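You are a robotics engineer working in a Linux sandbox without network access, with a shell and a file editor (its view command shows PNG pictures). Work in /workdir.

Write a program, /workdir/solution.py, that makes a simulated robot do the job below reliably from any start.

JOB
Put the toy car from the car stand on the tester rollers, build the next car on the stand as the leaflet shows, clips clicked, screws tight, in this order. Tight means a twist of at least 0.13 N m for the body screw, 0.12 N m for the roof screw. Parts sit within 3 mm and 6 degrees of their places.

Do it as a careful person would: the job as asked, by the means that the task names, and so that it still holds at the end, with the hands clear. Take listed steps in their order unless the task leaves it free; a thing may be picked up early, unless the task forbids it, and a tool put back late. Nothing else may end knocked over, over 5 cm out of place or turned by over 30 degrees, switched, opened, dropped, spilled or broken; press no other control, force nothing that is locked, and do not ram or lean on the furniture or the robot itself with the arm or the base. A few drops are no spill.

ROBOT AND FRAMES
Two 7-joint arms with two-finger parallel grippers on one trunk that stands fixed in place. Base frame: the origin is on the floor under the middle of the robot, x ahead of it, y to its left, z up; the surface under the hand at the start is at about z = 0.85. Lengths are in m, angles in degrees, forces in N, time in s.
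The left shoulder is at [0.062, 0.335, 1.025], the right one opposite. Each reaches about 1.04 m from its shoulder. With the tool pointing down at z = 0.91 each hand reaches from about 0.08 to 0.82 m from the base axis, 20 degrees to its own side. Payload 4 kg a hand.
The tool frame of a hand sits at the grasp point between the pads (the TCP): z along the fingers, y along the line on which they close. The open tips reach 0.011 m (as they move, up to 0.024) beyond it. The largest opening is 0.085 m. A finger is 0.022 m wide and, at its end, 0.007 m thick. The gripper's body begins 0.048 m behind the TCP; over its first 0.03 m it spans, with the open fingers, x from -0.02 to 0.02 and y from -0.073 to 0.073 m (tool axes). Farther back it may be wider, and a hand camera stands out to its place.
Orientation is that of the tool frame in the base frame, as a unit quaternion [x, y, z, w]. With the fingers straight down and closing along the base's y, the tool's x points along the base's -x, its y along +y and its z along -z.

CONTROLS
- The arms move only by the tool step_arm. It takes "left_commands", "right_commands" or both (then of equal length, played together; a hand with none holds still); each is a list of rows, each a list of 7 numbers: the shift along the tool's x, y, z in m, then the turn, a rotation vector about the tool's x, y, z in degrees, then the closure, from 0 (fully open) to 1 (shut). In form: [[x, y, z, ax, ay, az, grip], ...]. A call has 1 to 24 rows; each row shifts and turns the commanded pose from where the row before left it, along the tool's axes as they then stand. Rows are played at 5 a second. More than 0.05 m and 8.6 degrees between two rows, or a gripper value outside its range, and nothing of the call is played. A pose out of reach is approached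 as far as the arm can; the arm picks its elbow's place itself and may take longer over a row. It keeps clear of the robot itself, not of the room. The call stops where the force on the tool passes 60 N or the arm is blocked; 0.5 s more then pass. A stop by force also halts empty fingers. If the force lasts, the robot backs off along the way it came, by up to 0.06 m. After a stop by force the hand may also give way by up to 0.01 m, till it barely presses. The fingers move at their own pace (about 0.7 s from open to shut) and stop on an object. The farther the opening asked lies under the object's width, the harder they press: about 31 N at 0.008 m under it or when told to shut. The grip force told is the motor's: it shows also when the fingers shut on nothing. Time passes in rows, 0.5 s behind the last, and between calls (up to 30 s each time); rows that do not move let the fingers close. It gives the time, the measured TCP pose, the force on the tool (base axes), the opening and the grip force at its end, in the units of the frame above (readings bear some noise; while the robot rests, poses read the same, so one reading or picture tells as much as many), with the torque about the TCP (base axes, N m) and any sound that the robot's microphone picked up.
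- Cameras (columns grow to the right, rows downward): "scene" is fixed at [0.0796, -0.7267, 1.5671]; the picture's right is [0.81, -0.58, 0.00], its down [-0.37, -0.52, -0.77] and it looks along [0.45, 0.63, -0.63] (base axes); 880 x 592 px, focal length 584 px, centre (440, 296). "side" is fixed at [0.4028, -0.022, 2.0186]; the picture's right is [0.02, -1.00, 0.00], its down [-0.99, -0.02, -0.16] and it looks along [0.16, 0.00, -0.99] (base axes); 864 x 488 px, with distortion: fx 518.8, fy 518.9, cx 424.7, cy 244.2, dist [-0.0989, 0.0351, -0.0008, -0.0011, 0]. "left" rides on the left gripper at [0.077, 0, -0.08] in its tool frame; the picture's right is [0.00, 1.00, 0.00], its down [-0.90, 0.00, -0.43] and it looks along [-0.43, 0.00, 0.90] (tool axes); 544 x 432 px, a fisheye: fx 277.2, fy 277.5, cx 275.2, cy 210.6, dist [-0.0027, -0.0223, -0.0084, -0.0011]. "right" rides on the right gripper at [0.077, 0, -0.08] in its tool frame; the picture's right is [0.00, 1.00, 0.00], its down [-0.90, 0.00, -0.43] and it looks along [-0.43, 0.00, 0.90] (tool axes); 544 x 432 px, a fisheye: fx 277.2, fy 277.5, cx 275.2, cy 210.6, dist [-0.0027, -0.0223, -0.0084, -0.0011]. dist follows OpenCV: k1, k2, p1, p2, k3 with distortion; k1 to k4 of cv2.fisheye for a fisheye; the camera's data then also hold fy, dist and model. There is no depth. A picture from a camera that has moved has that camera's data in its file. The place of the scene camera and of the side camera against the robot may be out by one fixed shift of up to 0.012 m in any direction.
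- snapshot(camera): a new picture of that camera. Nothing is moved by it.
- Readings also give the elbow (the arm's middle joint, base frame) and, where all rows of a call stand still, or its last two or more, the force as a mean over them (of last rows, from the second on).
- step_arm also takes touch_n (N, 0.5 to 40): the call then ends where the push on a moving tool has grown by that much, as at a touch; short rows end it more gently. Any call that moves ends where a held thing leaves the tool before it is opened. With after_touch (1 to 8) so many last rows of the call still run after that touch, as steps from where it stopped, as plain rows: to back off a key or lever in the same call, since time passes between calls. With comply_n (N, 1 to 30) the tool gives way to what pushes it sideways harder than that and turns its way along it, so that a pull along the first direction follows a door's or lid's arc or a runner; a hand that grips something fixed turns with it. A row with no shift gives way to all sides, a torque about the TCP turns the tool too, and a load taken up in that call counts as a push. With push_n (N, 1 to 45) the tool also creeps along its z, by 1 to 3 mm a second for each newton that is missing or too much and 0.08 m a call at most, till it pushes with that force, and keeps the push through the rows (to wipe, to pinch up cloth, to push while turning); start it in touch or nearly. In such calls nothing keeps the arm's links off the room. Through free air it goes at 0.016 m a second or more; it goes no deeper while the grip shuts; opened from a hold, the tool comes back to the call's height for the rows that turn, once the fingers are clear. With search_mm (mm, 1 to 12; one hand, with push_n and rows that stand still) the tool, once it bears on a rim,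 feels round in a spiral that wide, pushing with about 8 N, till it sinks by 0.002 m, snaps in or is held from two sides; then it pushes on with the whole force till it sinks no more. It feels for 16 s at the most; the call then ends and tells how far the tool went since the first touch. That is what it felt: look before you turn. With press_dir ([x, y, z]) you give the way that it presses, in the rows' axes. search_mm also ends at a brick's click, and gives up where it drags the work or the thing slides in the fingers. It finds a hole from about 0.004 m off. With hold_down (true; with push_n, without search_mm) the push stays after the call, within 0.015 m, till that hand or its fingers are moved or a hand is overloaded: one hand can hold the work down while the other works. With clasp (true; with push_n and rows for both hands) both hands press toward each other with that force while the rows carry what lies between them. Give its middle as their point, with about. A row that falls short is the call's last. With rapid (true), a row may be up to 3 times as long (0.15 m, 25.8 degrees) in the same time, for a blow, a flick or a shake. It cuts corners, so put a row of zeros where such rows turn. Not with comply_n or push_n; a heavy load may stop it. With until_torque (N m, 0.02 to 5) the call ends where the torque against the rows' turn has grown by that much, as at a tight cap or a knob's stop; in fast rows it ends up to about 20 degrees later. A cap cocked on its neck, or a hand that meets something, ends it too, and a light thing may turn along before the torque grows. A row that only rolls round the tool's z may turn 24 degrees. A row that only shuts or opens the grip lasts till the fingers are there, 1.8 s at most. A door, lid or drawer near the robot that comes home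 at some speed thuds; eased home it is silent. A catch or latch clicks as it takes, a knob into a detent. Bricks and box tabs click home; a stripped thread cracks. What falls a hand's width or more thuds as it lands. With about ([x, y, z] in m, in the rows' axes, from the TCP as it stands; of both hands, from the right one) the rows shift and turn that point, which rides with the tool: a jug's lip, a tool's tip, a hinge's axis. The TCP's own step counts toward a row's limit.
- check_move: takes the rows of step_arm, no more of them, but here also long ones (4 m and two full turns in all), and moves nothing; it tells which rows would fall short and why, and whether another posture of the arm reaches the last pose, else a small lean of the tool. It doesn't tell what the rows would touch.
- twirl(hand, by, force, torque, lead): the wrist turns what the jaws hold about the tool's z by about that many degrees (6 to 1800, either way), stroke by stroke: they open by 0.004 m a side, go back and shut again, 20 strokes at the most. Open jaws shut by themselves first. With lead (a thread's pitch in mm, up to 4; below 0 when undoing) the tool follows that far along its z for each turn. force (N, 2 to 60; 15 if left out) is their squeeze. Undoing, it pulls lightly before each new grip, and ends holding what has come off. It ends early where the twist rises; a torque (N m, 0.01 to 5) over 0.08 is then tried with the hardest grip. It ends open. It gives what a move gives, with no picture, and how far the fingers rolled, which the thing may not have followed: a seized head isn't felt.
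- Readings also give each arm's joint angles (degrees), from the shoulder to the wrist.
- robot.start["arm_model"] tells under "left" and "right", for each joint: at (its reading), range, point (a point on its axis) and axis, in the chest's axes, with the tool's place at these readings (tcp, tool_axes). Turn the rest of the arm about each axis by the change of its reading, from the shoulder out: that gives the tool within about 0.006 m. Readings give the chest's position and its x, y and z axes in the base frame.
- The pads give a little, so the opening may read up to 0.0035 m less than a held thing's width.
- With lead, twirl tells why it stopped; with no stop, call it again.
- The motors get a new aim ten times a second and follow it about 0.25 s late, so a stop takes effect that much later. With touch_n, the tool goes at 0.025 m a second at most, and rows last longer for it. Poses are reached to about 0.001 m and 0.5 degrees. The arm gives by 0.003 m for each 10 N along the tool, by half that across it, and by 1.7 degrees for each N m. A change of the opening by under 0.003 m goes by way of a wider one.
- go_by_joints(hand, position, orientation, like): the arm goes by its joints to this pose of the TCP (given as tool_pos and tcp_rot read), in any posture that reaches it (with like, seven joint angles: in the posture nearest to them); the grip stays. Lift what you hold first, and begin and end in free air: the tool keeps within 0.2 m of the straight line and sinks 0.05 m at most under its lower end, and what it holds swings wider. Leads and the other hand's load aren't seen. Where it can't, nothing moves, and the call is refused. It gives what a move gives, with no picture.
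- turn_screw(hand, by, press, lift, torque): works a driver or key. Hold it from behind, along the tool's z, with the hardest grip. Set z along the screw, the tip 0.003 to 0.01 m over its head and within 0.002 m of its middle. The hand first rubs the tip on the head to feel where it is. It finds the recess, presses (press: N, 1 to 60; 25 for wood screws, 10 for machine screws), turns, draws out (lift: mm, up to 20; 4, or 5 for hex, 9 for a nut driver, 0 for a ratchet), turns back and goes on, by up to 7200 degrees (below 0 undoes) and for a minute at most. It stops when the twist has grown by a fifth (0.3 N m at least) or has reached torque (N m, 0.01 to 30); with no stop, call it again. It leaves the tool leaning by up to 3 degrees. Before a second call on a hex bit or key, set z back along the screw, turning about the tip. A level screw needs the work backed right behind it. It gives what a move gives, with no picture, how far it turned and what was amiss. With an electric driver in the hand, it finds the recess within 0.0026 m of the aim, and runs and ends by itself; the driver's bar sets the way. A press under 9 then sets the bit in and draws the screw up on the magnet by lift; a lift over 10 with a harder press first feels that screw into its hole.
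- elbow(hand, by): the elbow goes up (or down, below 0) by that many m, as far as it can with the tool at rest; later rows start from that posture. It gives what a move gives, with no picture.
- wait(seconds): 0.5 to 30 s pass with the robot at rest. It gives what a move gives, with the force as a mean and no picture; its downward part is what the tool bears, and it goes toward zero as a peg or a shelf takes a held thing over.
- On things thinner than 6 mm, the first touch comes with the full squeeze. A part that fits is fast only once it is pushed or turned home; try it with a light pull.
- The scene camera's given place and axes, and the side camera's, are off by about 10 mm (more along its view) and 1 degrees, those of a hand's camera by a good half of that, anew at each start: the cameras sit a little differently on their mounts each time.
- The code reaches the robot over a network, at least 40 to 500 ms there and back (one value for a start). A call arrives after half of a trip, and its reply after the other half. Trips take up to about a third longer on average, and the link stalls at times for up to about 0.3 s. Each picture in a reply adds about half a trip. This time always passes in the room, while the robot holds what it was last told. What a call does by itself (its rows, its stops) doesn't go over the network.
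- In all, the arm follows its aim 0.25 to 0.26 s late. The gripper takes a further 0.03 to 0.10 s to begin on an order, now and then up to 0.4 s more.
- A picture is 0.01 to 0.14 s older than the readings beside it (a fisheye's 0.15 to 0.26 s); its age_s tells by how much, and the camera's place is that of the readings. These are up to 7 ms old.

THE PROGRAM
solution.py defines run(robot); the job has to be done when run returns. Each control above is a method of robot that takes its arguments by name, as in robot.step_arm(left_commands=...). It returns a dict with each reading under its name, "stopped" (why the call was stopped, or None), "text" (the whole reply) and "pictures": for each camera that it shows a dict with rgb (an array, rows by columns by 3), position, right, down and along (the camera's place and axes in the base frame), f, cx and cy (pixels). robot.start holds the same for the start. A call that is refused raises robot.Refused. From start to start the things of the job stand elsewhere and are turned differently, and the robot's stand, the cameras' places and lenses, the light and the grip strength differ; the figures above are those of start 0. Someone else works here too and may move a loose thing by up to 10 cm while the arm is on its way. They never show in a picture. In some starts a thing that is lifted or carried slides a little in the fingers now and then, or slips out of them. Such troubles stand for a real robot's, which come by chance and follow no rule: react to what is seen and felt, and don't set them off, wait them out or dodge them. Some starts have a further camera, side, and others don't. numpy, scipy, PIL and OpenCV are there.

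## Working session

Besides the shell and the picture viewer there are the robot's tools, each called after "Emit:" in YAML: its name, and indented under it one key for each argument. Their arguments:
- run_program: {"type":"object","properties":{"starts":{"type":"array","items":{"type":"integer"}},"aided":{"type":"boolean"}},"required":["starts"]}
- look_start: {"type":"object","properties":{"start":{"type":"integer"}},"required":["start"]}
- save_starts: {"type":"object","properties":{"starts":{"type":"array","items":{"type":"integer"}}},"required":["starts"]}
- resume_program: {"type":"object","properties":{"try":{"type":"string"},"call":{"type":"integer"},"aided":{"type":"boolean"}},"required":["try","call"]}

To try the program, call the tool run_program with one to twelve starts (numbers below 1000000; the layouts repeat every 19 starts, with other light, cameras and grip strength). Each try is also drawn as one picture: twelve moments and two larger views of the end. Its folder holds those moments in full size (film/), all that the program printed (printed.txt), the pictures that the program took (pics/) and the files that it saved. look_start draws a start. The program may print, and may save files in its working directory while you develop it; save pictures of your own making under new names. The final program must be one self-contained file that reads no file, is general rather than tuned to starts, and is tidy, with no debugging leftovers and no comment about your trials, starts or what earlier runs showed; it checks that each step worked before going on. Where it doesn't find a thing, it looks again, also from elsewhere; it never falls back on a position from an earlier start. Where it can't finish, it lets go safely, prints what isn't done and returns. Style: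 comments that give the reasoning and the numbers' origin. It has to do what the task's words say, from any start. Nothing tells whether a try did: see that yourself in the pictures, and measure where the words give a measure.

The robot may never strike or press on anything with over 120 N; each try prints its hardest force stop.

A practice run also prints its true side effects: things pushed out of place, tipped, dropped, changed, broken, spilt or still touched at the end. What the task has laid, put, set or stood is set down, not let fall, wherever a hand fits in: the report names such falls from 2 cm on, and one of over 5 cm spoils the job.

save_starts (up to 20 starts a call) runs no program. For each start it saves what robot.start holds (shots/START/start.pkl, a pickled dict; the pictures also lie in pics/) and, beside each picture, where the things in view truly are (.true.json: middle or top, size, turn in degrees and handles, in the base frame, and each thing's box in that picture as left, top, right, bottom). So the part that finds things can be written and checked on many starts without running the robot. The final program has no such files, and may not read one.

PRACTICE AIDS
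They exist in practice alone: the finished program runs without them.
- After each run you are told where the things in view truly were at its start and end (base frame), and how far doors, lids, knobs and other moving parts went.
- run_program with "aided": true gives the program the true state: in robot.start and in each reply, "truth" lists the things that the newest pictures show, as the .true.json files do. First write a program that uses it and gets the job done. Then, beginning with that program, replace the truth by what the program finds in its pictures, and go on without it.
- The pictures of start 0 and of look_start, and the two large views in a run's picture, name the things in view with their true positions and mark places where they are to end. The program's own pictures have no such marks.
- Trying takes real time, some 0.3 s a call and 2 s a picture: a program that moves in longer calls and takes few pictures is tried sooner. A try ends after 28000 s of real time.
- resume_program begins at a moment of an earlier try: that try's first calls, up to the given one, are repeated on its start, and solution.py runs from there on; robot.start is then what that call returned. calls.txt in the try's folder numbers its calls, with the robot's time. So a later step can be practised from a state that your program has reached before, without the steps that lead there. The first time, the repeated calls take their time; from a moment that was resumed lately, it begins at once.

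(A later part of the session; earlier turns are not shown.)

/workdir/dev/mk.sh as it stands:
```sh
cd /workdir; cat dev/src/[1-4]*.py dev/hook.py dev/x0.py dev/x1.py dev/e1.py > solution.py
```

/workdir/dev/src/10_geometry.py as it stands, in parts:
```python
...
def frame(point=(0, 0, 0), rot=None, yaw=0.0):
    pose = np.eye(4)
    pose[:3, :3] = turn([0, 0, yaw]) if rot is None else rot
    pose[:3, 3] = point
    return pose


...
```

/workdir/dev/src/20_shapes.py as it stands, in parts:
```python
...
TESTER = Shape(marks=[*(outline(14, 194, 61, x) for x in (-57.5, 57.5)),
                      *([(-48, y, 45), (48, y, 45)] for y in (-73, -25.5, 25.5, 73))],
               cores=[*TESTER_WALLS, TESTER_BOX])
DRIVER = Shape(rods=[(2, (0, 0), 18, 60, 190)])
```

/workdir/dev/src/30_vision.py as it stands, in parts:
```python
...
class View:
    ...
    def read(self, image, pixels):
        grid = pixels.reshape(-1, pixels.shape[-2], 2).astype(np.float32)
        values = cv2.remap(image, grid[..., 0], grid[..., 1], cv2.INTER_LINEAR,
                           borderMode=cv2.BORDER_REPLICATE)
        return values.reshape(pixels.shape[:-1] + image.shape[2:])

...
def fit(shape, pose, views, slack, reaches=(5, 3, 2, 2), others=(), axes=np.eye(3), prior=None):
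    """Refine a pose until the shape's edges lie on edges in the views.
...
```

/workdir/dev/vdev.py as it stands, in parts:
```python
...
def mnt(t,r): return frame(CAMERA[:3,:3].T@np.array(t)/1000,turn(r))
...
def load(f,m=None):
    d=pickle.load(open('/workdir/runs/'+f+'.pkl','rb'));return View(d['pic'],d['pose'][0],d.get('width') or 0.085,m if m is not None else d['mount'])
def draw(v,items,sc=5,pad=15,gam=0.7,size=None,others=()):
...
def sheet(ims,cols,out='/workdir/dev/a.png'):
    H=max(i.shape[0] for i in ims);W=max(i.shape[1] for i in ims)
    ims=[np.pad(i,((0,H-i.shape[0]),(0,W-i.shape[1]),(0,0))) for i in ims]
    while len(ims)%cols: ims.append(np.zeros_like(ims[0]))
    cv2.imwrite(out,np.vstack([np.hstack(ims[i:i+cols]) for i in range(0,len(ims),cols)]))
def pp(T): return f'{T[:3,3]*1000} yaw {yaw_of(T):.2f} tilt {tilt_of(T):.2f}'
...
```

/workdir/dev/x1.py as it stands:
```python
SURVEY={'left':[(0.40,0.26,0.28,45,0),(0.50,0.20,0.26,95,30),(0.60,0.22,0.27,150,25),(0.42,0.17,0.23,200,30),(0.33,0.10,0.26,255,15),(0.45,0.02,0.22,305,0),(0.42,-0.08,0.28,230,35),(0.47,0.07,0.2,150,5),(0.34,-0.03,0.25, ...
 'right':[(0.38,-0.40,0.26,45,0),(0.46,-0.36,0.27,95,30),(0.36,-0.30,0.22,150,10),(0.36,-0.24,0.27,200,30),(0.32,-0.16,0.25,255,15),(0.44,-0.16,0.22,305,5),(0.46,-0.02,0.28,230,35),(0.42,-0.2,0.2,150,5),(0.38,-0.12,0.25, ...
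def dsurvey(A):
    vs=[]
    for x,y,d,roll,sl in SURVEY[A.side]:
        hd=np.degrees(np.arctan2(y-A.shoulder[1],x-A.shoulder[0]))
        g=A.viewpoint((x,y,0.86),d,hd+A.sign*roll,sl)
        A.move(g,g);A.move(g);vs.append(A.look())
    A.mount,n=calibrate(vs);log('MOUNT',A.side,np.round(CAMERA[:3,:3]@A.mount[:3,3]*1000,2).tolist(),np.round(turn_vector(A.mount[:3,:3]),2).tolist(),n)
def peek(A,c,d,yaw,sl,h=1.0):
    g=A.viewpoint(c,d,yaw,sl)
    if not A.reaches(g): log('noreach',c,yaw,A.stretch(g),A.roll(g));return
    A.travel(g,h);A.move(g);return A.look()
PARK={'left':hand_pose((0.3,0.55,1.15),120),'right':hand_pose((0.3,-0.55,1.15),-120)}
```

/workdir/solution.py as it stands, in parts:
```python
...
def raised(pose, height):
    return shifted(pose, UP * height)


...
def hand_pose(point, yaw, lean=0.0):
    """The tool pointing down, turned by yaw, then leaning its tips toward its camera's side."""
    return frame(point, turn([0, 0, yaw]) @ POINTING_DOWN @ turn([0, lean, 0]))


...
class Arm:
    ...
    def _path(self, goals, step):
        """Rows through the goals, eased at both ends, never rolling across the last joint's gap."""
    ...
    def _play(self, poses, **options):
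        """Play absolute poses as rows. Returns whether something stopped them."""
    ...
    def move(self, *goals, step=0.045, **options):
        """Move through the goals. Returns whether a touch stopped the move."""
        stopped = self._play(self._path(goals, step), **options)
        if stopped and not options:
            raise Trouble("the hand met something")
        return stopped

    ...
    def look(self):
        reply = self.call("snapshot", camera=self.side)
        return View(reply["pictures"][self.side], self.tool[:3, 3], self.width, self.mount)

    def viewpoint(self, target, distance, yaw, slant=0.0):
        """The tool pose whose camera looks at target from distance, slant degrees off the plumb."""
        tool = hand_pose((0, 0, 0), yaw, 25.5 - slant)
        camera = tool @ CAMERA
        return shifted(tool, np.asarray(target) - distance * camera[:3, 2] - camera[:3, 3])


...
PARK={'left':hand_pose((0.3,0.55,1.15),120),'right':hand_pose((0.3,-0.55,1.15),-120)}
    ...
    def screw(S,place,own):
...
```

View /workdir/dev/a.png

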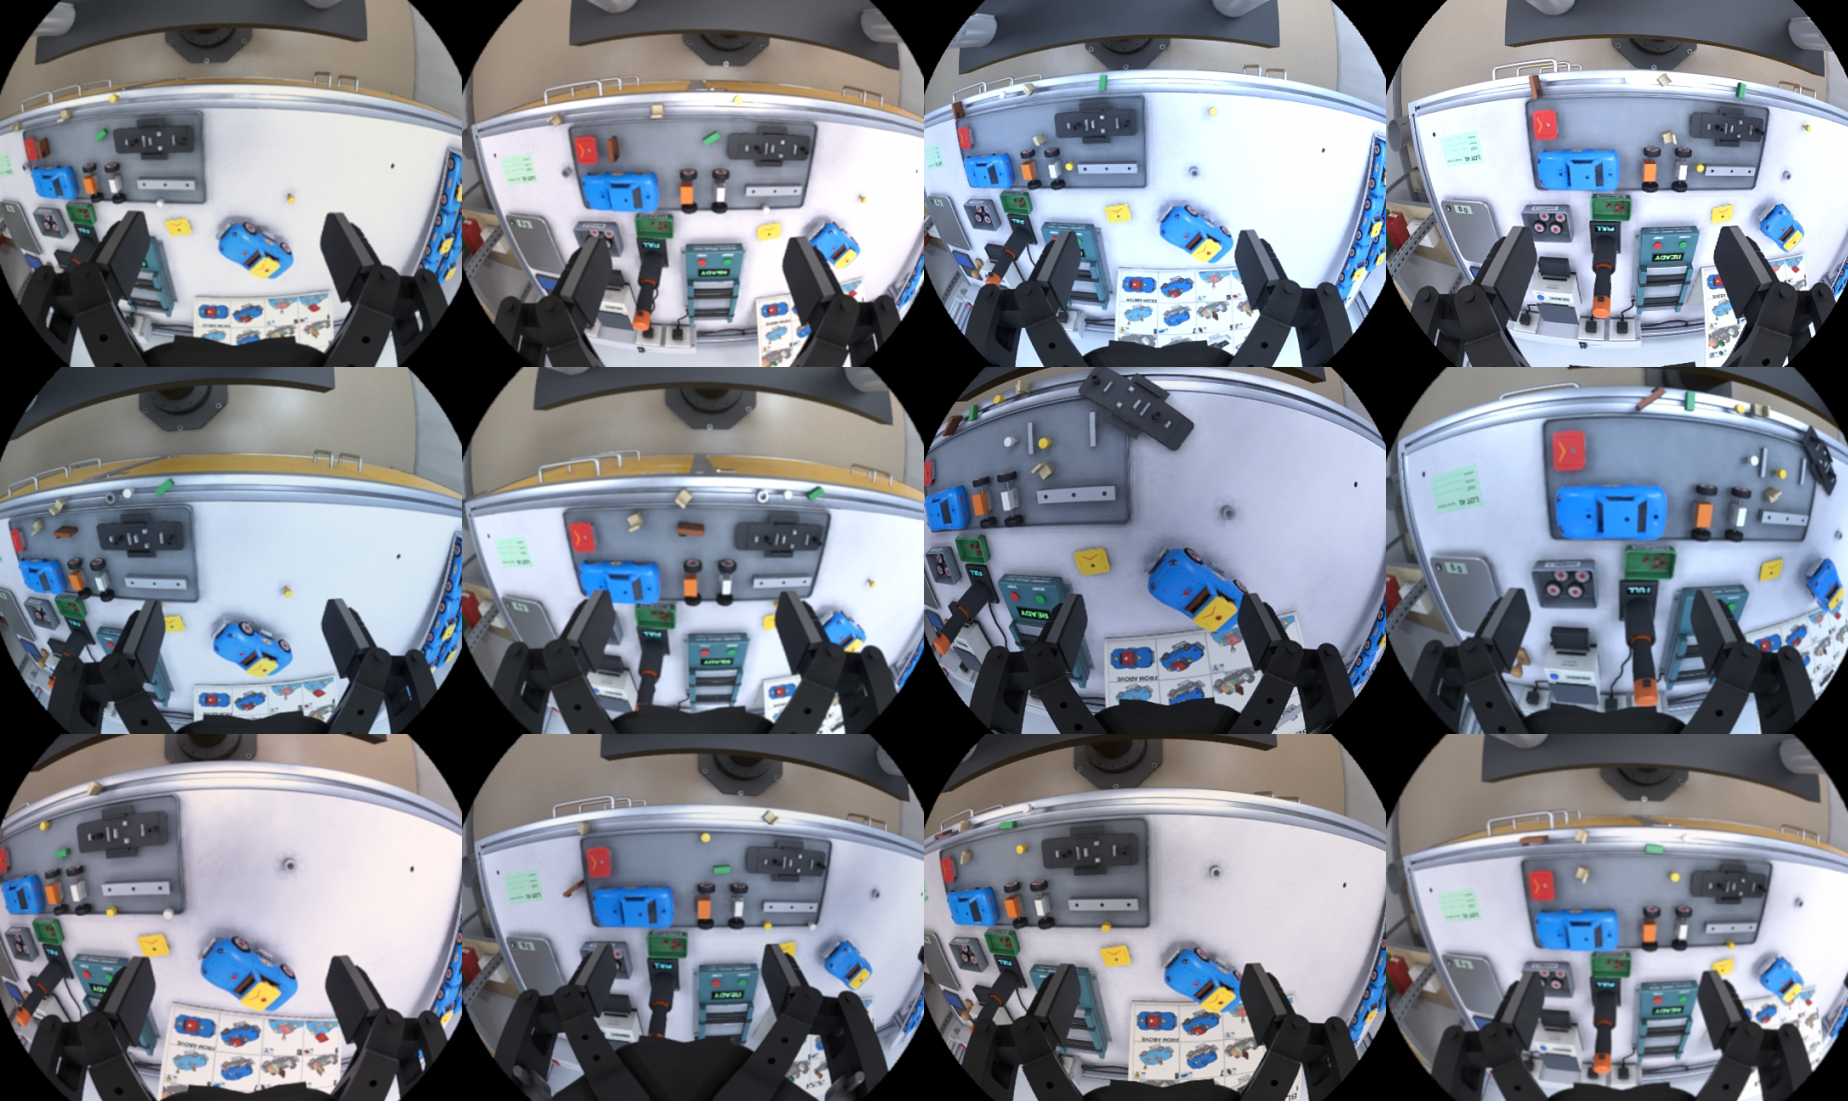

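```bash
cd /workdir; ls runs/006_start10/*.pkl | xargs -n1 basename | tr '\n' ' '; cat > dev/t4.py <<'E'
exec(open('/workdir/dev/vdev.py').read())
M={'left':mnt([4.75,5.5,-1.0],[-.21,-.17,.3]),'right':mnt([-.65,.16,-5.93],[-.46,.26,-.05])}
vs=[load('006_start10/tester_'+c,M['right']) for c in 'abc']
T=frame([0.835,-0.015,0.85],yaw=-90)
for v in vs: print(pp(v.tool))
sheet([draw(v,[(TESTER,T),(DRIVER,frame([.665,-.165,.85]))],size=640,pad=30,gam=0.6) for v in vs],3)
print(pp(fit(TESTER,T,vs,(5,5,1,.1,.1,3))[0]))
E
python3 dev/t4.py
```

```text
at.pkl down.pkl left0.pkl left1.pkl left2.pkl left3.pkl left4.pkl left5.pkl left6.pkl left7.pkl left8.pkl left9.pkl lift.pkl old_front.pkl old_top.pkl over.pkl pre.pkl rel.pkl shut.pkl stand_a.pkl stand_b.pkl stand_c.pkl stand_top.pkl tester_a.pkl tester_b.pkl tester_c.pkl [ 797.4  -13.1 1032.6] yaw 179.62 tilt 134.98
[ 847.7  -12.2 1001.3] yaw 179.66 tilt 134.97
[ 719.4  -12.5 1052.5] yaw 179.67 tilt 134.96
[836.45 -14.99 851.07] yaw -89.92 tilt 0.07
```

View /workdir/dev/a.png

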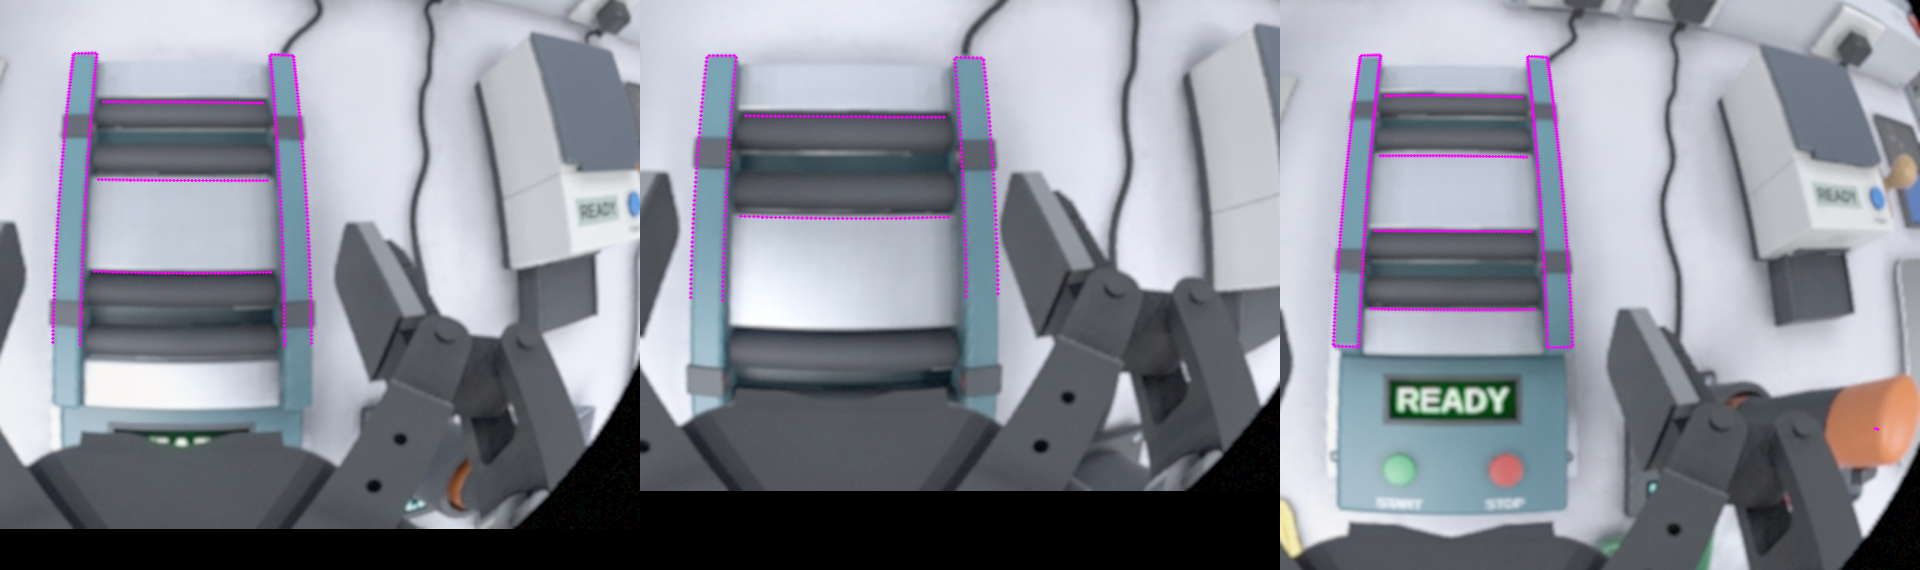

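```bash
cd /workdir; cp dev/e1.py dev/e1_old016.py
cat > dev/e1.py <<'E'
def run(robot):
    L,R=Arm(robot,'left'),Arm(robot,'right')
    R.move(PARK['right'])
    S={'left':[(0.42,0.26,0.28,45,0),(0.52,0.20,0.26,95,30),(0.62,0.20,0.26,120,5),(0.62,0.24,0.27,205,25),(0.44,0.17,0.23,200,30),(0.35,0.10,0.26,255,15),(0.47,0.02,0.22,305,0),(0.44,-0.08,0.28,230,35),(0.49,0.07,0.2,150,5),(0.36,-0.03,0.25,70,35)],
       'right':[(0.40,-0.40,0.26,45,0),(0.46,-0.36,0.27,95,30),(0.38,-0.30,0.22,150,10),(0.38,-0.24,0.27,200,30),(0.34,-0.16,0.25,255,15),(0.44,-0.16,0.22,305,5),(0.38,-0.12,0.25,70,35),(0.42,-0.2,0.2,150,5),(0.46,-0.02,0.28,200,35)]}
    for A in (L,R):
        for x,y,d,roll,sl in S[A.side]:
            hd=np.degrees(np.arctan2(y-A.shoulder[1],x-A.shoulder[0]))
            g=A.viewpoint((x,y,0.86),d,hd+A.sign*roll,sl)
            A._play(A._path([g],0.045)+[g]*3);A.look()
        if A is R:
            for i,p in enumerate([(0.68,0.0,1.13),(0.62,-0.14,1.13),(0.58,-0.28,1.13)]):
                g=hand_pose(p,180,45)
                A._play(A._path([raised(A.aim,1.1-A.aim[2,3]),g] if i==0 else [g],0.045)+[g]*3);A.look()
        else: A.move(PARK['left'])
E
sh dev/mk.sh; python3 -c "import ast;ast.parse(open('solution.py').read())"
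```

```text
(no output)
```

Emit:
run_program:
  starts: [27,28,29,30,31,32,33,34,35,36,37]
  aided: true

```text
start 27: the program ran to its end; ended at 91 s after 47 calls; force stops 0; side effects: none; picture: runs/017_start27/film.png
truly, at the start (base frame, m): toy car middle [0.687, 0.292, 0.915], turned -35.0 degrees; tester rollers top [0.885, -0.015, 0.899], turned -90.0 degrees; chassis middle [0.449, 0.085, 0.878], turned 0.0 degrees; ballast weight middle [0.542, 0.359, 0.858], turned -44.0 degrees; body shell middle [0.541, -0.215, 0.88], turned 0.0 degrees; front axle middle [0.539, -0.01, 0.878], turned 0.0 degrees; motor axle middle [0.539, -0.075, 0.879], turned 0.0 degrees; dashboard middle [0.372, -0.155, 0.867], turned 47.0 degrees; horn unit middle [0.476, -0.099, 0.862], turned 77.0 degrees; bucket seat middle [0.474, -0.037, 0.871], turned 1.0 degrees; bucket seat middle [0.379, -0.259, 0.867], turned 173.0 degrees; roof panel middle [0.449, -0.272, 0.869], turned 0.0 degrees; body screw middle [0.363, 0.049, 0.864], turned -106.0 degrees; body screw middle [0.54, 0.183, 0.865], turned 110.0 degrees; roof screw middle [0.598, -0.038, 0.864], turned 62.0 degrees; front right wheel middle [0.629, 0.273, 0.897], turned to -0.0 degrees (shut 0.0, open 360.0)
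truly, at the end (base frame, m): toy car middle [0.687, 0.292, 0.915], turned -35.0 degrees; tester rollers top [0.885, -0.015, 0.899], turned -90.0 degrees; chassis middle [0.449, 0.085, 0.878], turned 0.0 degrees; ballast weight middle [0.542, 0.359, 0.858], turned -44.0 degrees; body shell middle [0.541, -0.215, 0.88], turned 0.0 degrees; front axle middle [0.539, -0.01, 0.878], turned 0.0 degrees; motor axle middle [0.539, -0.075, 0.879], turned 0.0 degrees; dashboard middle [0.372, -0.155, 0.867], turned 47.0 degrees; horn unit middle [0.476, -0.099, 0.862], turned 77.0 degrees; bucket seat middle [0.474, -0.037, 0.871], turned 1.0 degrees; bucket seat middle [0.379, -0.259, 0.867], turned 173.0 degrees; roof panel middle [0.449, -0.272, 0.869], turned 0.0 degrees; body screw middle [0.363, 0.049, 0.864], turned -106.0 degrees; body screw middle [0.54, 0.183, 0.865], turned 110.0 degrees; roof screw middle [0.598, -0.038, 0.864], turned 62.0 degrees; direction switch middle [0.716, -0.165, 1.039], slid to -0.005 (shut -0.005, open 0.005)
truly, parts that move: front right wheel turns from 0 (shut) to 360 (open) degrees: -0 at the start, -0 to -0 on the way, -0 at the end; front axle right wheel turns from 0 (shut) to 360 (open) degrees: 0 at the start, 0 to 0 on the way, 0 at the end; motor axle right wheel turns from 0 (shut) to 360 (open) degrees: 0 at the start, 0 to 0 on the way, 0 at the end; direction switch slides from -5 (shut) to 5 (open) mm: -5 at the start, -5 to -5 on the way, -5 at the end

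start 28: the program ran to its end; ended at 95 s after 47 calls; force stops 0; side effects: none; picture: runs/017_start28/film.png
truly, at the start (base frame, m): toy car middle [0.637, 0.142, 0.915], turned -35.0 degrees; tester rollers top [0.835, -0.165, 0.899], turned -90.0 degrees; chassis middle [0.399, -0.065, 0.878], turned 0.0 degrees; ballast weight middle [0.458, 0.2, 0.858], turned 84.0 degrees; body shell middle [0.491, -0.365, 0.88], turned 0.0 degrees; front axle middle [0.489, -0.16, 0.878], turned 0.0 degrees; motor axle middle [0.489, -0.225, 0.879], turned 0.0 degrees; dashboard middle [0.451, -0.487, 0.867], turned -64.0 degrees; horn unit middle [0.419, -0.193, 0.862], turned -86.0 degrees; bucket seat middle [0.33, -0.452, 0.867], turned -16.0 degrees; bucket seat middle [0.319, -0.108, 0.867], turned -41.0 degrees; roof panel middle [0.399, -0.423, 0.869], turned 0.0 degrees; body screw middle [0.359, -0.224, 0.868], turned -25.0 degrees; body screw middle [0.53, -0.095, 0.868], turned 162.0 degrees; roof screw middle [0.533, 0.01, 0.868], turned -133.0 degrees; motor axle right wheel middle [0.452, -0.221, 0.873], turned to 0.0 degrees (shut 0.0, open 360.0)
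truly, at the end (base frame, m): toy car middle [0.637, 0.142, 0.915], turned -35.0 degrees; tester rollers top [0.835, -0.165, 0.899], turned -90.0 degrees; chassis middle [0.399, -0.065, 0.878], turned 0.0 degrees; ballast weight middle [0.458, 0.2, 0.858], turned 84.0 degrees; body shell middle [0.491, -0.365, 0.88], turned 0.0 degrees; front axle middle [0.489, -0.16, 0.878], turned 0.0 degrees; motor axle middle [0.489, -0.225, 0.879], turned 0.0 degrees; dashboard middle [0.451, -0.487, 0.867], turned -64.0 degrees; horn unit middle [0.419, -0.193, 0.862], turned -86.0 degrees; bucket seat middle [0.33, -0.452, 0.867], turned -16.0 degrees; bucket seat middle [0.319, -0.108, 0.867], turned -41.0 degrees; roof panel middle [0.399, -0.423, 0.869], turned 0.0 degrees; body screw middle [0.359, -0.224, 0.868], turned -25.0 degrees; body screw middle [0.53, -0.095, 0.868], turned 162.0 degrees; roof screw middle [0.533, 0.01, 0.868], turned -133.0 degrees; direction switch middle [0.665, -0.315, 1.039], slid to -0.005 (shut -0.005, open 0.005)
truly, parts that move: motor axle right wheel turns from 0 (shut) to 360 (open) degrees: 0 at the start, 0 to 0 on the way, 0 at the end; front right wheel turns from 0 (shut) to 360 (open) degrees: -0 at the start, -0 to -0 on the way, -0 at the end; rear right wheel turns from 0 (shut) to 360 (open) degrees: -0 at the start, -0 to -0 on the way, -0 at the end; front axle right wheel turns from 0 (shut) to 360 (open) degrees: 0 at the start, 0 to 0 on the way, 0 at the end; front axle left wheel turns from 0 (shut) to 360 (open) degrees: 0 at the start, 0 to 0 on the way, 0 at the end; front left wheel turns from 0 (shut) to 360 (open) degrees: 0.1 at the start, 0.1 to 0.1 on the way, 0.1 at the end; direction switch slides from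 -5 (shut) to 5 (open) mm: -5 at the start, -5 to -5 on the way, -5 at the end

start 29: the program ran to its end; ended at 98 s after 47 calls; force stops 0; side effects: none; picture: runs/017_start29/film.png
truly, at the start (base frame, m): toy car middle [0.637, 0.292, 0.915], turned -35.0 degrees; tester rollers top [0.835, -0.015, 0.899], turned -90.0 degrees; chassis middle [0.399, 0.085, 0.878], turned 0.0 degrees; ballast weight middle [0.41, -0.119, 0.862], turned 65.0 degrees; body shell middle [0.491, -0.215, 0.88], turned 0.0 degrees; front axle middle [0.489, -0.01, 0.878], turned 0.0 degrees; motor axle middle [0.489, -0.075, 0.879], turned 0.0 degrees; dashboard middle [0.332, -0.286, 0.867], turned 73.0 degrees; horn unit middle [0.394, -0.043, 0.862], turned -51.0 degrees; bucket seat middle [0.319, -0.087, 0.867], turned -62.0 degrees; bucket seat middle [0.324, -0.18, 0.867], turned -28.0 degrees; roof panel middle [0.399, -0.273, 0.869], turned 0.0 degrees; body screw middle [0.493, 0.278, 0.864], turned -23.0 degrees; body screw middle [0.523, 0.054, 0.868], turned 85.0 degrees; roof screw middle [0.328, 0.119, 0.864], turned 10.0 degrees; direction switch middle [0.665, -0.165, 1.039], slid to -0.005 (shut -0.005, open 0.005)
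truly, at the end (base frame, m): toy car middle [0.637, 0.292, 0.915], turned -35.0 degrees; tester rollers top [0.835, -0.015, 0.899], turned -90.0 degrees; chassis middle [0.399, 0.085, 0.878], turned 0.0 degrees; ballast weight middle [0.41, -0.119, 0.862], turned 65.0 degrees; body shell middle [0.491, -0.215, 0.88], turned 0.0 degrees; front axle middle [0.489, -0.01, 0.878], turned 0.0 degrees; motor axle middle [0.489, -0.075, 0.879], turned 0.0 degrees; dashboard middle [0.332, -0.286, 0.867], turned 73.0 degrees; horn unit middle [0.394, -0.043, 0.862], turned -51.0 degrees; bucket seat middle [0.319, -0.087, 0.867], turned -62.0 degrees; bucket seat middle [0.324, -0.18, 0.867], turned -28.0 degrees; roof panel middle [0.399, -0.273, 0.869], turned 0.0 degrees; body screw middle [0.493, 0.278, 0.864], turned -23.0 degrees; body screw middle [0.523, 0.054, 0.868], turned 85.0 degrees; roof screw middle [0.328, 0.119, 0.864], turned 10.0 degrees; direction switch middle [0.665, -0.165, 1.039], slid to -0.005 (shut -0.005, open 0.005)
truly, parts that move: direction switch slides from -5 (shut) to 5 (open) mm: -5 at the start, -5 to -5 on the way, -5 at the end; front right wheel turns from 0 (shut) to 360 (open) degrees: -0 at the start, -0 to -0 on the way, -0 at the end; front axle right wheel turns from 0 (shut) to 360 (open) degrees: 0 at the start, 0 to 0 on the way, 0 at the end; motor axle left wheel turns from 0 (shut) to 360 (open) degrees: 0 at the start, 0 to 0 on the way, 0 at the end; motor axle right wheel turns from 0 (shut) to 360 (open) degrees: 0 at the start, 0 to 0 on the way, 0 at the end; front axle left wheel turns from 0 (shut) to 360 (open) degrees: 0 at the start, 0 to 0 on the way, 0 at the end

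start 30: the program ran to its end; ended at 93 s after 47 calls; force stops 0; side effects: none; picture: runs/017_start30/film.png
truly, at the start (base frame, m): toy car middle [0.587, 0.292, 0.915], turned -35.0 degrees; tester rollers top [0.785, -0.015, 0.899], turned -90.0 degrees; chassis middle [0.299, 0.078, 0.876], turned -12.0 degrees; ballast weight middle [0.478, 0.032, 0.862], turned 47.0 degrees; body shell middle [0.441, -0.215, 0.88], turned 0.0 degrees; front axle middle [0.439, -0.01, 0.878], turned 0.0 degrees; motor axle middle [0.439, -0.075, 0.879], turned 0.0 degrees; dashboard middle [0.275, -0.151, 0.867], turned -179.0 degrees; horn unit middle [0.35, -0.215, 0.862], turned -49.0 degrees; bucket seat middle [0.282, -0.218, 0.867], turned 76.0 degrees; bucket seat middle [0.356, -0.335, 0.867], turned 15.0 degrees; roof panel middle [0.349, -0.272, 0.869], turned 0.0 degrees; body screw middle [0.434, 0.021, 0.868], turned -40.0 degrees; body screw middle [0.445, 0.246, 0.864], turned -146.0 degrees; roof screw middle [0.346, 0.228, 0.864], turned -37.0 degrees; direction switch middle [0.616, -0.165, 1.039], slid to -0.005 (shut -0.005, open 0.005)
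truly, at the end (base frame, m): toy car middle [0.587, 0.292, 0.915], turned -35.0 degrees; tester rollers top [0.785, -0.015, 0.899], turned -90.0 degrees; chassis middle [0.299, 0.078, 0.876], turned -12.0 degrees; ballast weight middle [0.478, 0.032, 0.862], turned 47.0 degrees; body shell middle [0.441, -0.215, 0.88], turned 0.0 degrees; front axle middle [0.439, -0.01, 0.878], turned 0.0 degrees; motor axle middle [0.439, -0.075, 0.879], turned 0.0 degrees; dashboard middle [0.275, -0.151, 0.867], turned -179.0 degrees; horn unit middle [0.35, -0.215, 0.862], turned -49.0 degrees; bucket seat middle [0.282, -0.218, 0.867], turned 76.0 degrees; bucket seat middle [0.356, -0.335, 0.867], turned 15.0 degrees; roof panel middle [0.349, -0.272, 0.869], turned 0.0 degrees; body screw middle [0.434, 0.021, 0.868], turned -40.0 degrees; body screw middle [0.445, 0.246, 0.864], turned -146.0 degrees; roof screw middle [0.346, 0.228, 0.864], turned -37.0 degrees; direction switch middle [0.616, -0.165, 1.039], slid to -0.005 (shut -0.005, open 0.005)
truly, parts that move: direction switch slides from -5 (shut) to 5 (open) mm: -5 at the start, -5 to -5 on the way, -5 at the end; front right wheel turns from 0 (shut) to 360 (open) degrees: -0 at the start, -0 to -0 on the way, -0 at the end; front axle right wheel turns from 0 (shut) to 360 (open) degrees: 0 at the start, 0 to 0 on the way, 0 at the end; front axle left wheel turns from 0 (shut) to 360 (open) degrees: 0 at the start, 0 to 0 on the way, 0 at the end; motor axle right wheel turns from 0 (shut) to 360 (open) degrees: 0 at the start, 0 to 0 on the way, 0 at the end; motor axle left wheel turns from 0 (shut) to 360 (open) degrees: 0 at the start, 0 to 0 on the way, 0 at the end

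start 31: the program ran to its end; ended at 103 s after 47 calls; force stops 0; side effects: none; picture: runs/017_start31/film.png
truly, at the start (base frame, m): toy car middle [0.637, 0.142, 0.915], turned -35.0 degrees; tester rollers top [0.835, -0.165, 0.899], turned -90.0 degrees; chassis middle [0.399, -0.065, 0.878], turned 0.0 degrees; ballast weight middle [0.321, -0.032, 0.858], turned 32.0 degrees; body shell middle [0.491, -0.365, 0.88], turned 0.0 degrees; front axle middle [0.489, -0.16, 0.878], turned 0.0 degrees; motor axle middle [0.489, -0.225, 0.879], turned 0.0 degrees; dashboard middle [0.318, -0.406, 0.867], turned -64.0 degrees; horn unit middle [0.329, -0.255, 0.858], turned 75.0 degrees; bucket seat middle [0.514, -0.013, 0.871], turned 92.0 degrees; bucket seat middle [0.331, -0.203, 0.867], turned 34.0 degrees; roof panel middle [0.399, -0.423, 0.869], turned 0.0 degrees; body screw middle [0.499, 0.089, 0.864], turned 127.0 degrees; body screw middle [0.463, 0.014, 0.868], turned -88.0 degrees; roof screw middle [0.52, 0.171, 0.864], turned 69.0 degrees; front right wheel middle [0.579, 0.123, 0.897], turned to -0.0 degrees (shut 0.0, open 360.0)
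truly, at the end (base frame, m): toy car middle [0.637, 0.142, 0.915], turned -35.0 degrees; tester rollers top [0.835, -0.165, 0.899], turned -90.0 degrees; chassis middle [0.399, -0.065, 0.878], turned 0.0 degrees; ballast weight middle [0.321, -0.032, 0.858], turned 32.0 degrees; body shell middle [0.491, -0.365, 0.88], turned 0.0 degrees; front axle middle [0.489, -0.16, 0.878], turned 0.0 degrees; motor axle middle [0.489, -0.225, 0.879], turned 0.0 degrees; dashboard middle [0.318, -0.406, 0.867], turned -64.0 degrees; horn unit middle [0.329, -0.255, 0.858], turned 75.0 degrees; bucket seat middle [0.514, -0.013, 0.871], turned 92.0 degrees; bucket seat middle [0.331, -0.203, 0.867], turned 34.0 degrees; roof panel middle [0.399, -0.423, 0.869], turned 0.0 degrees; body screw middle [0.499, 0.089, 0.864], turned 127.0 degrees; body screw middle [0.463, 0.014, 0.868], turned -88.0 degrees; roof screw middle [0.52, 0.171, 0.864], turned 69.0 degrees; direction switch middle [0.665, -0.315, 1.039], slid to -0.005 (shut -0.005, open 0.005)
truly, parts that move: front right wheel turns from 0 (shut) to 360 (open) degrees: -0 at the start, -0 to -0 on the way, -0 at the end; rear right wheel turns from 0 (shut) to 360 (open) degrees: -0 at the start, -0 to -0 on the way, -0 at the end; front axle right wheel turns from 0 (shut) to 360 (open) degrees: 0 at the start, 0 to 0 on the way, 0 at the end; front axle left wheel turns from 0 (shut) to 360 (open) degrees: 0 at the start, 0 to 0 on the way, 0 at the end; front left wheel turns from 0 (shut) to 360 (open) degrees: 0.1 at the start, 0.1 to 0.1 on the way, 0.1 at the end; motor axle right wheel turns from 0 (shut) to 360 (open) degrees: 0 at the start, 0 to 0 on the way, 0 at the end; direction switch slides from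 -5 (shut) to 5 (open) mm: -5 at the start, -5 to -5 on the way, -5 at the end

start 32: the program ran to its end; ended at 91 s after 47 calls; force stops 0; side effects: none; picture: runs/017_start32/film.png
truly, at the start (base frame, m): toy car middle [0.637, 0.292, 0.915], turned -35.0 degrees; tester rollers top [0.835, -0.015, 0.899], turned -90.0 degrees; chassis middle [0.399, 0.085, 0.878], turned 0.0 degrees; ballast weight middle [0.437, 0.295, 0.858], turned 51.0 degrees; body shell middle [0.491, -0.215, 0.88], turned 0.0 degrees; front axle middle [0.489, -0.01, 0.878], turned 0.0 degrees; motor axle middle [0.489, -0.075, 0.879], turned 0.0 degrees; dashboard middle [0.315, -0.279, 0.867], turned -92.0 degrees; horn unit middle [0.337, -0.07, 0.858], turned 85.0 degrees; bucket seat middle [0.379, -0.195, 0.871], turned -22.0 degrees; bucket seat middle [0.313, -0.194, 0.867], turned -21.0 degrees; roof panel middle [0.399, -0.272, 0.869], turned 0.0 degrees; body screw middle [0.383, -0.034, 0.868], turned 23.0 degrees; body screw middle [0.532, 0.108, 0.868], turned -113.0 degrees; roof screw middle [0.315, -0.017, 0.864], turned -35.0 degrees; motor axle right wheel middle [0.452, -0.071, 0.873], turned to 0.0 degrees (shut 0.0, open 360.0)
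truly, at the end (base frame, m): toy car middle [0.637, 0.292, 0.915], turned -35.0 degrees; tester rollers top [0.835, -0.015, 0.899], turned -90.0 degrees; chassis middle [0.399, 0.085, 0.878], turned 0.0 degrees; ballast weight middle [0.437, 0.295, 0.858], turned 51.0 degrees; body shell middle [0.491, -0.215, 0.88], turned 0.0 degrees; front axle middle [0.489, -0.01, 0.878], turned 0.0 degrees; motor axle middle [0.489, -0.075, 0.879], turned 0.0 degrees; dashboard middle [0.315, -0.279, 0.867], turned -92.0 degrees; horn unit middle [0.337, -0.07, 0.858], turned 85.0 degrees; bucket seat middle [0.379, -0.195, 0.871], turned -22.0 degrees; bucket seat middle [0.313, -0.194, 0.867], turned -21.0 degrees; roof panel middle [0.399, -0.272, 0.869], turned 0.0 degrees; body screw middle [0.383, -0.034, 0.868], turned 23.0 degrees; body screw middle [0.532, 0.108, 0.868], turned -113.0 degrees; roof screw middle [0.315, -0.017, 0.864], turned -35.0 degrees; direction switch middle [0.666, -0.165, 1.039], slid to -0.005 (shut -0.005, open 0.005)
truly, parts that move: motor axle right wheel turns from 0 (shut) to 360 (open) degrees: 0 at the start, 0 to 0 on the way, 0 at the end; front right wheel turns from 0 (shut) to 360 (open) degrees: -0 at the start, -0 to -0 on the way, -0 at the end; front axle right wheel turns from 0 (shut) to 360 (open) degrees: 0 at the start, 0 to 0 on the way, 0 at the end; motor axle left wheel turns from 0 (shut) to 360 (open) degrees: 0 at the start, 0 to 0 on the way, 0 at the end; front axle left wheel turns from 0 (shut) to 360 (open) degrees: 0 at the start, 0 to 0 on the way, 0 at the end; direction switch slides from -5 (shut) to 5 (open) mm: -5 at the start, -5 to -5 on the way, -5 at the end

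start 33: the program ran to its end; ended at 101 s after 47 calls; force stops 0; side effects: none; picture: runs/017_start33/film.png
truly, at the start (base frame, m): toy car middle [0.637, 0.292, 0.915], turned -35.0 degrees; tester rollers top [0.835, -0.015, 0.899], turned -90.0 degrees; chassis middle [0.402, 0.21, 0.873], turned 3.0 degrees; ballast weight middle [0.392, -0.139, 0.862], turned -23.0 degrees; body shell middle [0.491, -0.215, 0.88], turned 0.0 degrees; front axle middle [0.489, -0.01, 0.878], turned 0.0 degrees; motor axle middle [0.489, -0.075, 0.879], turned 0.0 degrees; dashboard middle [0.404, -0.347, 0.867], turned -137.0 degrees; horn unit middle [0.472, 0.204, 0.858], turned -143.0 degrees; bucket seat middle [0.376, -0.097, 0.871], turned -46.0 degrees; bucket seat middle [0.333, 0.042, 0.867], turned -17.0 degrees; roof panel middle [0.399, -0.273, 0.869], turned 0.0 degrees; body screw middle [0.342, 0.007, 0.864], turned 145.0 degrees; body screw middle [0.33, -0.134, 0.864], turned 168.0 degrees; roof screw middle [0.548, 0.01, 0.864], turned -172.0 degrees; motor axle right wheel middle [0.452, -0.071, 0.873], turned to 0.0 degrees (shut 0.0, open 360.0)
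truly, at the end (base frame, m): toy car middle [0.637, 0.292, 0.915], turned -35.0 degrees; tester rollers top [0.835, -0.015, 0.899], turned -90.0 degrees; chassis middle [0.402, 0.21, 0.873], turned 3.0 degrees; ballast weight middle [0.392, -0.139, 0.862], turned -23.0 degrees; body shell middle [0.491, -0.215, 0.88], turned 0.0 degrees; front axle middle [0.489, -0.01, 0.878], turned 0.0 degrees; motor axle middle [0.489, -0.075, 0.879], turned 0.0 degrees; dashboard middle [0.404, -0.347, 0.867], turned -137.0 degrees; horn unit middle [0.472, 0.204, 0.858], turned -143.0 degrees; bucket seat middle [0.376, -0.097, 0.871], turned -46.0 degrees; bucket seat middle [0.333, 0.042, 0.867], turned -17.0 degrees; roof panel middle [0.399, -0.273, 0.869], turned 0.0 degrees; body screw middle [0.342, 0.007, 0.864], turned 145.0 degrees; body screw middle [0.33, -0.134, 0.864], turned 168.0 degrees; roof screw middle [0.548, 0.01, 0.864], turned -172.0 degrees; direction switch middle [0.665, -0.165, 1.039], slid to -0.005 (shut -0.005, open 0.005)
truly, parts that move: motor axle right wheel turns from 0 (shut) to 360 (open) degrees: 0 at the start, 0 to 0 on the way, 0 at the end; front right wheel turns from 0 (shut) to 360 (open) degrees: -0 at the start, -0 to -0 on the way, -0 at the end; front axle right wheel turns from 0 (shut) to 360 (open) degrees: 0 at the start, 0 to 0 on the way, 0 at the end; motor axle left wheel turns from 0 (shut) to 360 (open) degrees: 0 at the start, 0 to 0 on the way, 0 at the end; front axle left wheel turns from 0 (shut) to 360 (open) degrees: 0 at the start, 0 to 0 on the way, 0 at the end; direction switch slides from -5 (shut) to 5 (open) mm: -5 at the start, -5 to -5 on the way, -5 at the end

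start 34: the program ran to its end; ended at 99 s after 47 calls; force stops 0; side effects: none; picture: runs/017_start34/film.png
truly, at the start (base frame, m): toy car middle [0.587, 0.192, 0.915], turned -35.0 degrees; tester rollers top [0.785, -0.115, 0.899], turned -90.0 degrees; chassis middle [0.357, 0.053, 0.878], turned -25.0 degrees; ballast weight middle [0.334, -0.265, 0.862], turned -28.0 degrees; body shell middle [0.441, -0.315, 0.88], turned 0.0 degrees; front axle middle [0.439, -0.11, 0.878], turned 0.0 degrees; motor axle middle [0.439, -0.175, 0.879], turned 0.0 degrees; dashboard middle [0.336, -0.211, 0.871], turned 77.0 degrees; horn unit middle [0.26, -0.114, 0.858], turned -74.0 degrees; bucket seat middle [0.326, -0.127, 0.871], turned 159.0 degrees; bucket seat middle [0.27, -0.433, 0.867], turned 160.0 degrees; roof panel middle [0.349, -0.372, 0.869], turned 0.0 degrees; body screw middle [0.5, 0.046, 0.864], turned 36.0 degrees; body screw middle [0.374, -0.169, 0.868], turned 59.0 degrees; roof screw middle [0.479, -0.042, 0.868], turned -114.0 degrees; direction switch middle [0.616, -0.265, 1.039], slid to -0.005 (shut -0.005, open 0.005)
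truly, at the end (base frame, m): toy car middle [0.587, 0.192, 0.915], turned -35.0 degrees; tester rollers top [0.785, -0.115, 0.899], turned -90.0 degrees; chassis middle [0.357, 0.053, 0.878], turned -25.0 degrees; ballast weight middle [0.334, -0.265, 0.862], turned -28.0 degrees; body shell middle [0.441, -0.315, 0.88], turned 0.0 degrees; front axle middle [0.439, -0.11, 0.878], turned 0.0 degrees; motor axle middle [0.439, -0.175, 0.879], turned 0.0 degrees; dashboard middle [0.336, -0.211, 0.871], turned 77.0 degrees; horn unit middle [0.26, -0.114, 0.858], turned -74.0 degrees; bucket seat middle [0.326, -0.127, 0.871], turned 159.0 degrees; bucket seat middle [0.27, -0.433, 0.867], turned 160.0 degrees; roof panel middle [0.349, -0.372, 0.869], turned 0.0 degrees; body screw middle [0.5, 0.046, 0.864], turned 36.0 degrees; body screw middle [0.374, -0.169, 0.868], turned 59.0 degrees; roof screw middle [0.479, -0.042, 0.868], turned -114.0 degrees; direction switch middle [0.616, -0.265, 1.039], slid to -0.005 (shut -0.005, open 0.005)
truly, parts that move: direction switch slides from -5 (shut) to 5 (open) mm: -5 at the start, -5 to -5 on the way, -5 at the end; front right wheel turns from 0 (shut) to 360 (open) degrees: -0 at the start, -0 to -0 on the way, -0 at the end; front axle left wheel turns from 0 (shut) to 360 (open) degrees: 0 at the start, 0 to 0 on the way, 0 at the end; front axle right wheel turns from 0 (shut) to 360 (open) degrees: 0 at the start, 0 to 0 on the way, 0 at the end; motor axle right wheel turns from 0 (shut) to 360 (open) degrees: 0 at the start, 0 to 0 on the way, 0 at the end; start button slides from 0 (shut) to 3 (open) mm: -0 at the start, -0 to -0 on the way, -0 at the end

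start 35: the program ran to its end; ended at 85 s after 47 calls; force stops 0; side effects: none; picture: runs/017_start35/film.png
truly, at the start (base frame, m): toy car middle [0.587, 0.192, 0.915], turned -35.0 degrees; tester rollers top [0.785, -0.115, 0.899], turned -90.0 degrees; chassis middle [0.349, -0.015, 0.878], turned 0.0 degrees; ballast weight middle [0.337, -0.176, 0.862], turned 51.0 degrees; body shell middle [0.441, -0.315, 0.88], turned 0.0 degrees; front axle middle [0.439, -0.11, 0.878], turned 0.0 degrees; motor axle middle [0.439, -0.175, 0.879], turned 0.0 degrees; dashboard middle [0.365, -0.253, 0.871], turned -26.0 degrees; horn unit middle [0.284, -0.245, 0.858], turned -124.0 degrees; bucket seat middle [0.463, -0.019, 0.871], turned -102.0 degrees; bucket seat middle [0.263, -0.41, 0.867], turned -108.0 degrees; roof panel middle [0.349, -0.372, 0.869], turned 0.0 degrees; body screw middle [0.496, -0.088, 0.864], turned -107.0 degrees; body screw middle [0.266, 0.05, 0.864], turned -164.0 degrees; roof screw middle [0.464, 0.179, 0.864], turned 38.0 degrees; direction switch middle [0.616, -0.265, 1.039], slid to -0.005 (shut -0.005, open 0.005)
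truly, at the end (base frame, m): toy car middle [0.587, 0.192, 0.915], turned -35.0 degrees; tester rollers top [0.785, -0.115, 0.899], turned -90.0 degrees; chassis middle [0.349, -0.015, 0.878], turned 0.0 degrees; ballast weight middle [0.337, -0.176, 0.862], turned 51.0 degrees; body shell middle [0.441, -0.315, 0.88], turned 0.0 degrees; front axle middle [0.439, -0.11, 0.878], turned 0.0 degrees; motor axle middle [0.439, -0.175, 0.879], turned 0.0 degrees; dashboard middle [0.365, -0.253, 0.871], turned -26.0 degrees; horn unit middle [0.284, -0.245, 0.858], turned -124.0 degrees; bucket seat middle [0.463, -0.019, 0.871], turned -102.0 degrees; bucket seat middle [0.263, -0.41, 0.867], turned -108.0 degrees; roof panel middle [0.349, -0.372, 0.869], turned 0.0 degrees; body screw middle [0.496, -0.088, 0.864], turned -107.0 degrees; body screw middle [0.266, 0.05, 0.864], turned -164.0 degrees; roof screw middle [0.464, 0.179, 0.864], turned 38.0 degrees; direction switch middle [0.616, -0.265, 1.039], slid to -0.005 (shut -0.005, open 0.005)
truly, parts that move: direction switch slides from -5 (shut) to 5 (open) mm: -5 at the start, -5 to -5 on the way, -5 at the end; front right wheel turns from 0 (shut) to 360 (open) degrees: -0 at the start, -0 to -0 on the way, -0 at the end; front axle left wheel turns from 0 (shut) to 360 (open) degrees: 0 at the start, 0 to 0 on the way, 0 at the end; front axle right wheel turns from 0 (shut) to 360 (open) degrees: 0 at the start, 0 to 0 on the way, 0 at the end; motor axle right wheel turns from 0 (shut) to 360 (open) degrees: 0 at the start, 0 to 0 on the way, 0 at the end; start button slides from 0 (shut) to 3 (open) mm: -0 at the start, -0 to -0 on the way, -0 at the end

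start 36: the program ran to its end; ended at 104 s after 47 calls; force stops 0; side effects: none; picture: runs/017_start36/film.png
truly, at the start (base frame, m): toy car middle [0.587, 0.242, 0.915], turned -35.0 degrees; tester rollers top [0.785, -0.065, 0.899], turned -90.0 degrees; chassis middle [0.349, 0.035, 0.878], turned 0.0 degrees; ballast weight middle [0.424, 0.121, 0.862], turned -111.0 degrees; body shell middle [0.441, -0.265, 0.88], turned 0.0 degrees; front axle middle [0.439, -0.06, 0.878], turned 0.0 degrees; motor axle middle [0.439, -0.125, 0.879], turned 0.0 degrees; dashboard middle [0.347, -0.197, 0.871], turned 77.0 degrees; horn unit middle [0.279, -0.316, 0.858], turned 17.0 degrees; bucket seat middle [0.264, -0.114, 0.867], turned 96.0 degrees; bucket seat middle [0.284, -0.201, 0.867], turned -23.0 degrees; roof panel middle [0.349, -0.323, 0.869], turned 0.0 degrees; body screw middle [0.437, 0.219, 0.864], turned -136.0 degrees; body screw middle [0.269, -0.033, 0.864], turned 176.0 degrees; roof screw middle [0.363, -0.115, 0.868], turned -83.0 degrees; direction switch middle [0.615, -0.215, 1.039], slid to -0.005 (shut -0.005, open 0.005)
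truly, at the end (base frame, m): toy car middle [0.587, 0.242, 0.915], turned -35.0 degrees; tester rollers top [0.785, -0.065, 0.899], turned -90.0 degrees; chassis middle [0.349, 0.035, 0.878], turned 0.0 degrees; ballast weight middle [0.424, 0.121, 0.862], turned -111.0 degrees; body shell middle [0.441, -0.265, 0.88], turned 0.0 degrees; front axle middle [0.439, -0.06, 0.878], turned 0.0 degrees; motor axle middle [0.439, -0.125, 0.879], turned 0.0 degrees; dashboard middle [0.347, -0.197, 0.871], turned 77.0 degrees; horn unit middle [0.279, -0.316, 0.858], turned 17.0 degrees; bucket seat middle [0.264, -0.114, 0.867], turned 96.0 degrees; bucket seat middle [0.284, -0.201, 0.867], turned -23.0 degrees; roof panel middle [0.349, -0.323, 0.869], turned 0.0 degrees; body screw middle [0.437, 0.219, 0.864], turned -136.0 degrees; body screw middle [0.269, -0.033, 0.864], turned 176.0 degrees; roof screw middle [0.363, -0.115, 0.868], turned -83.0 degrees; direction switch middle [0.615, -0.215, 1.039], slid to -0.005 (shut -0.005, open 0.005)
truly, parts that move: direction switch slides from -5 (shut) to 5 (open) mm: -5 at the start, -5 to -5 on the way, -5 at the end; front right wheel turns from 0 (shut) to 360 (open) degrees: -0 at the start, -0 to -0 on the way, -0 at the end; front axle right wheel turns from 0 (shut) to 360 (open) degrees: 0 at the start, 0 to 0 on the way, 0 at the end; front axle left wheel turns from 0 (shut) to 360 (open) degrees: 0 at the start, 0 to 0 on the way, 0 at the end; motor axle right wheel turns from 0 (shut) to 360 (open) degrees: 0 at the start, 0 to 0 on the way, 0 at the end; motor axle left wheel turns from 0 (shut) to 360 (open) degrees: 0 at the start, 0 to 0 on the way, 0 at the end; start button slides from 0 (shut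) to 3 (open) mm: -0 at the start, -0 to -0 on the way, -0 at the end

start 37: the program ran to its end; ended at 106 s after 47 calls; force stops 0; side effects: none; picture: runs/017_start37/film.png
truly, at the start (base frame, m): toy car middle [0.587, 0.192, 0.915], turned -35.0 degrees; tester rollers top [0.785, -0.115, 0.899], turned -90.0 degrees; chassis middle [0.43, 0.181, 0.864], turned 147.0 degrees; ballast weight middle [0.284, -0.143, 0.858], turned 108.0 degrees; body shell middle [0.441, -0.315, 0.88], turned 0.0 degrees; front axle middle [0.439, -0.11, 0.878], turned 0.0 degrees; motor axle middle [0.439, -0.175, 0.879], turned 0.0 degrees; dashboard middle [0.282, -0.324, 0.867], turned 65.0 degrees; horn unit middle [0.392, 0.048, 0.862], turned -60.0 degrees; bucket seat middle [0.332, -0.044, 0.871], turned -114.0 degrees; bucket seat middle [0.338, -0.439, 0.867], turned -91.0 degrees; roof panel middle [0.349, -0.373, 0.869], turned 0.0 degrees; body screw middle [0.483, -0.009, 0.868], turned -170.0 degrees; body screw middle [0.293, -0.004, 0.864], turned 160.0 degrees; roof screw middle [0.286, -0.245, 0.864], turned 86.0 degrees; direction switch middle [0.615, -0.265, 1.039], slid to -0.005 (shut -0.005, open 0.005)
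truly, at the end (base frame, m): toy car middle [0.587, 0.192, 0.915], turned -35.0 degrees; tester rollers top [0.785, -0.115, 0.899], turned -90.0 degrees; chassis middle [0.43, 0.181, 0.864], turned 147.0 degrees; ballast weight middle [0.284, -0.143, 0.858], turned 108.0 degrees; body shell middle [0.441, -0.315, 0.88], turned 0.0 degrees; front axle middle [0.439, -0.11, 0.878], turned 0.0 degrees; motor axle middle [0.439, -0.175, 0.879], turned 0.0 degrees; dashboard middle [0.282, -0.324, 0.867], turned 65.0 degrees; horn unit middle [0.392, 0.048, 0.862], turned -60.0 degrees; bucket seat middle [0.332, -0.044, 0.871], turned -114.0 degrees; bucket seat middle [0.338, -0.439, 0.867], turned -91.0 degrees; roof panel middle [0.349, -0.373, 0.869], turned 0.0 degrees; body screw middle [0.483, -0.009, 0.868], turned -170.0 degrees; body screw middle [0.293, -0.004, 0.864], turned 160.0 degrees; roof screw middle [0.286, -0.245, 0.864], turned 86.0 degrees; direction switch middle [0.615, -0.265, 1.039], slid to -0.005 (shut -0.005, open 0.005)
truly, parts that move: direction switch slides from -5 (shut) to 5 (open) mm: -5 at the start, -5 to -5 on the way, -5 at the end; front right wheel turns from 0 (shut) to 360 (open) degrees: -0 at the start, -0 to -0 on the way, -0 at the end; front axle left wheel turns from 0 (shut) to 360 (open) degrees: -0 at the start, -0 to -0 on the way, -0 at the end; front axle right wheel turns from 0 (shut) to 360 (open) degrees: -0 at the start, -0 to -0 on the way, -0 at the end; motor axle right wheel turns from 0 (shut) to 360 (open) degrees: 0 at the start, 0 to 0 on the way, 0 at the end; start button slides from 0 (shut) to 3 (open) mm: -0 at the start, -0 to -0 on the way, -0 at the end
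```

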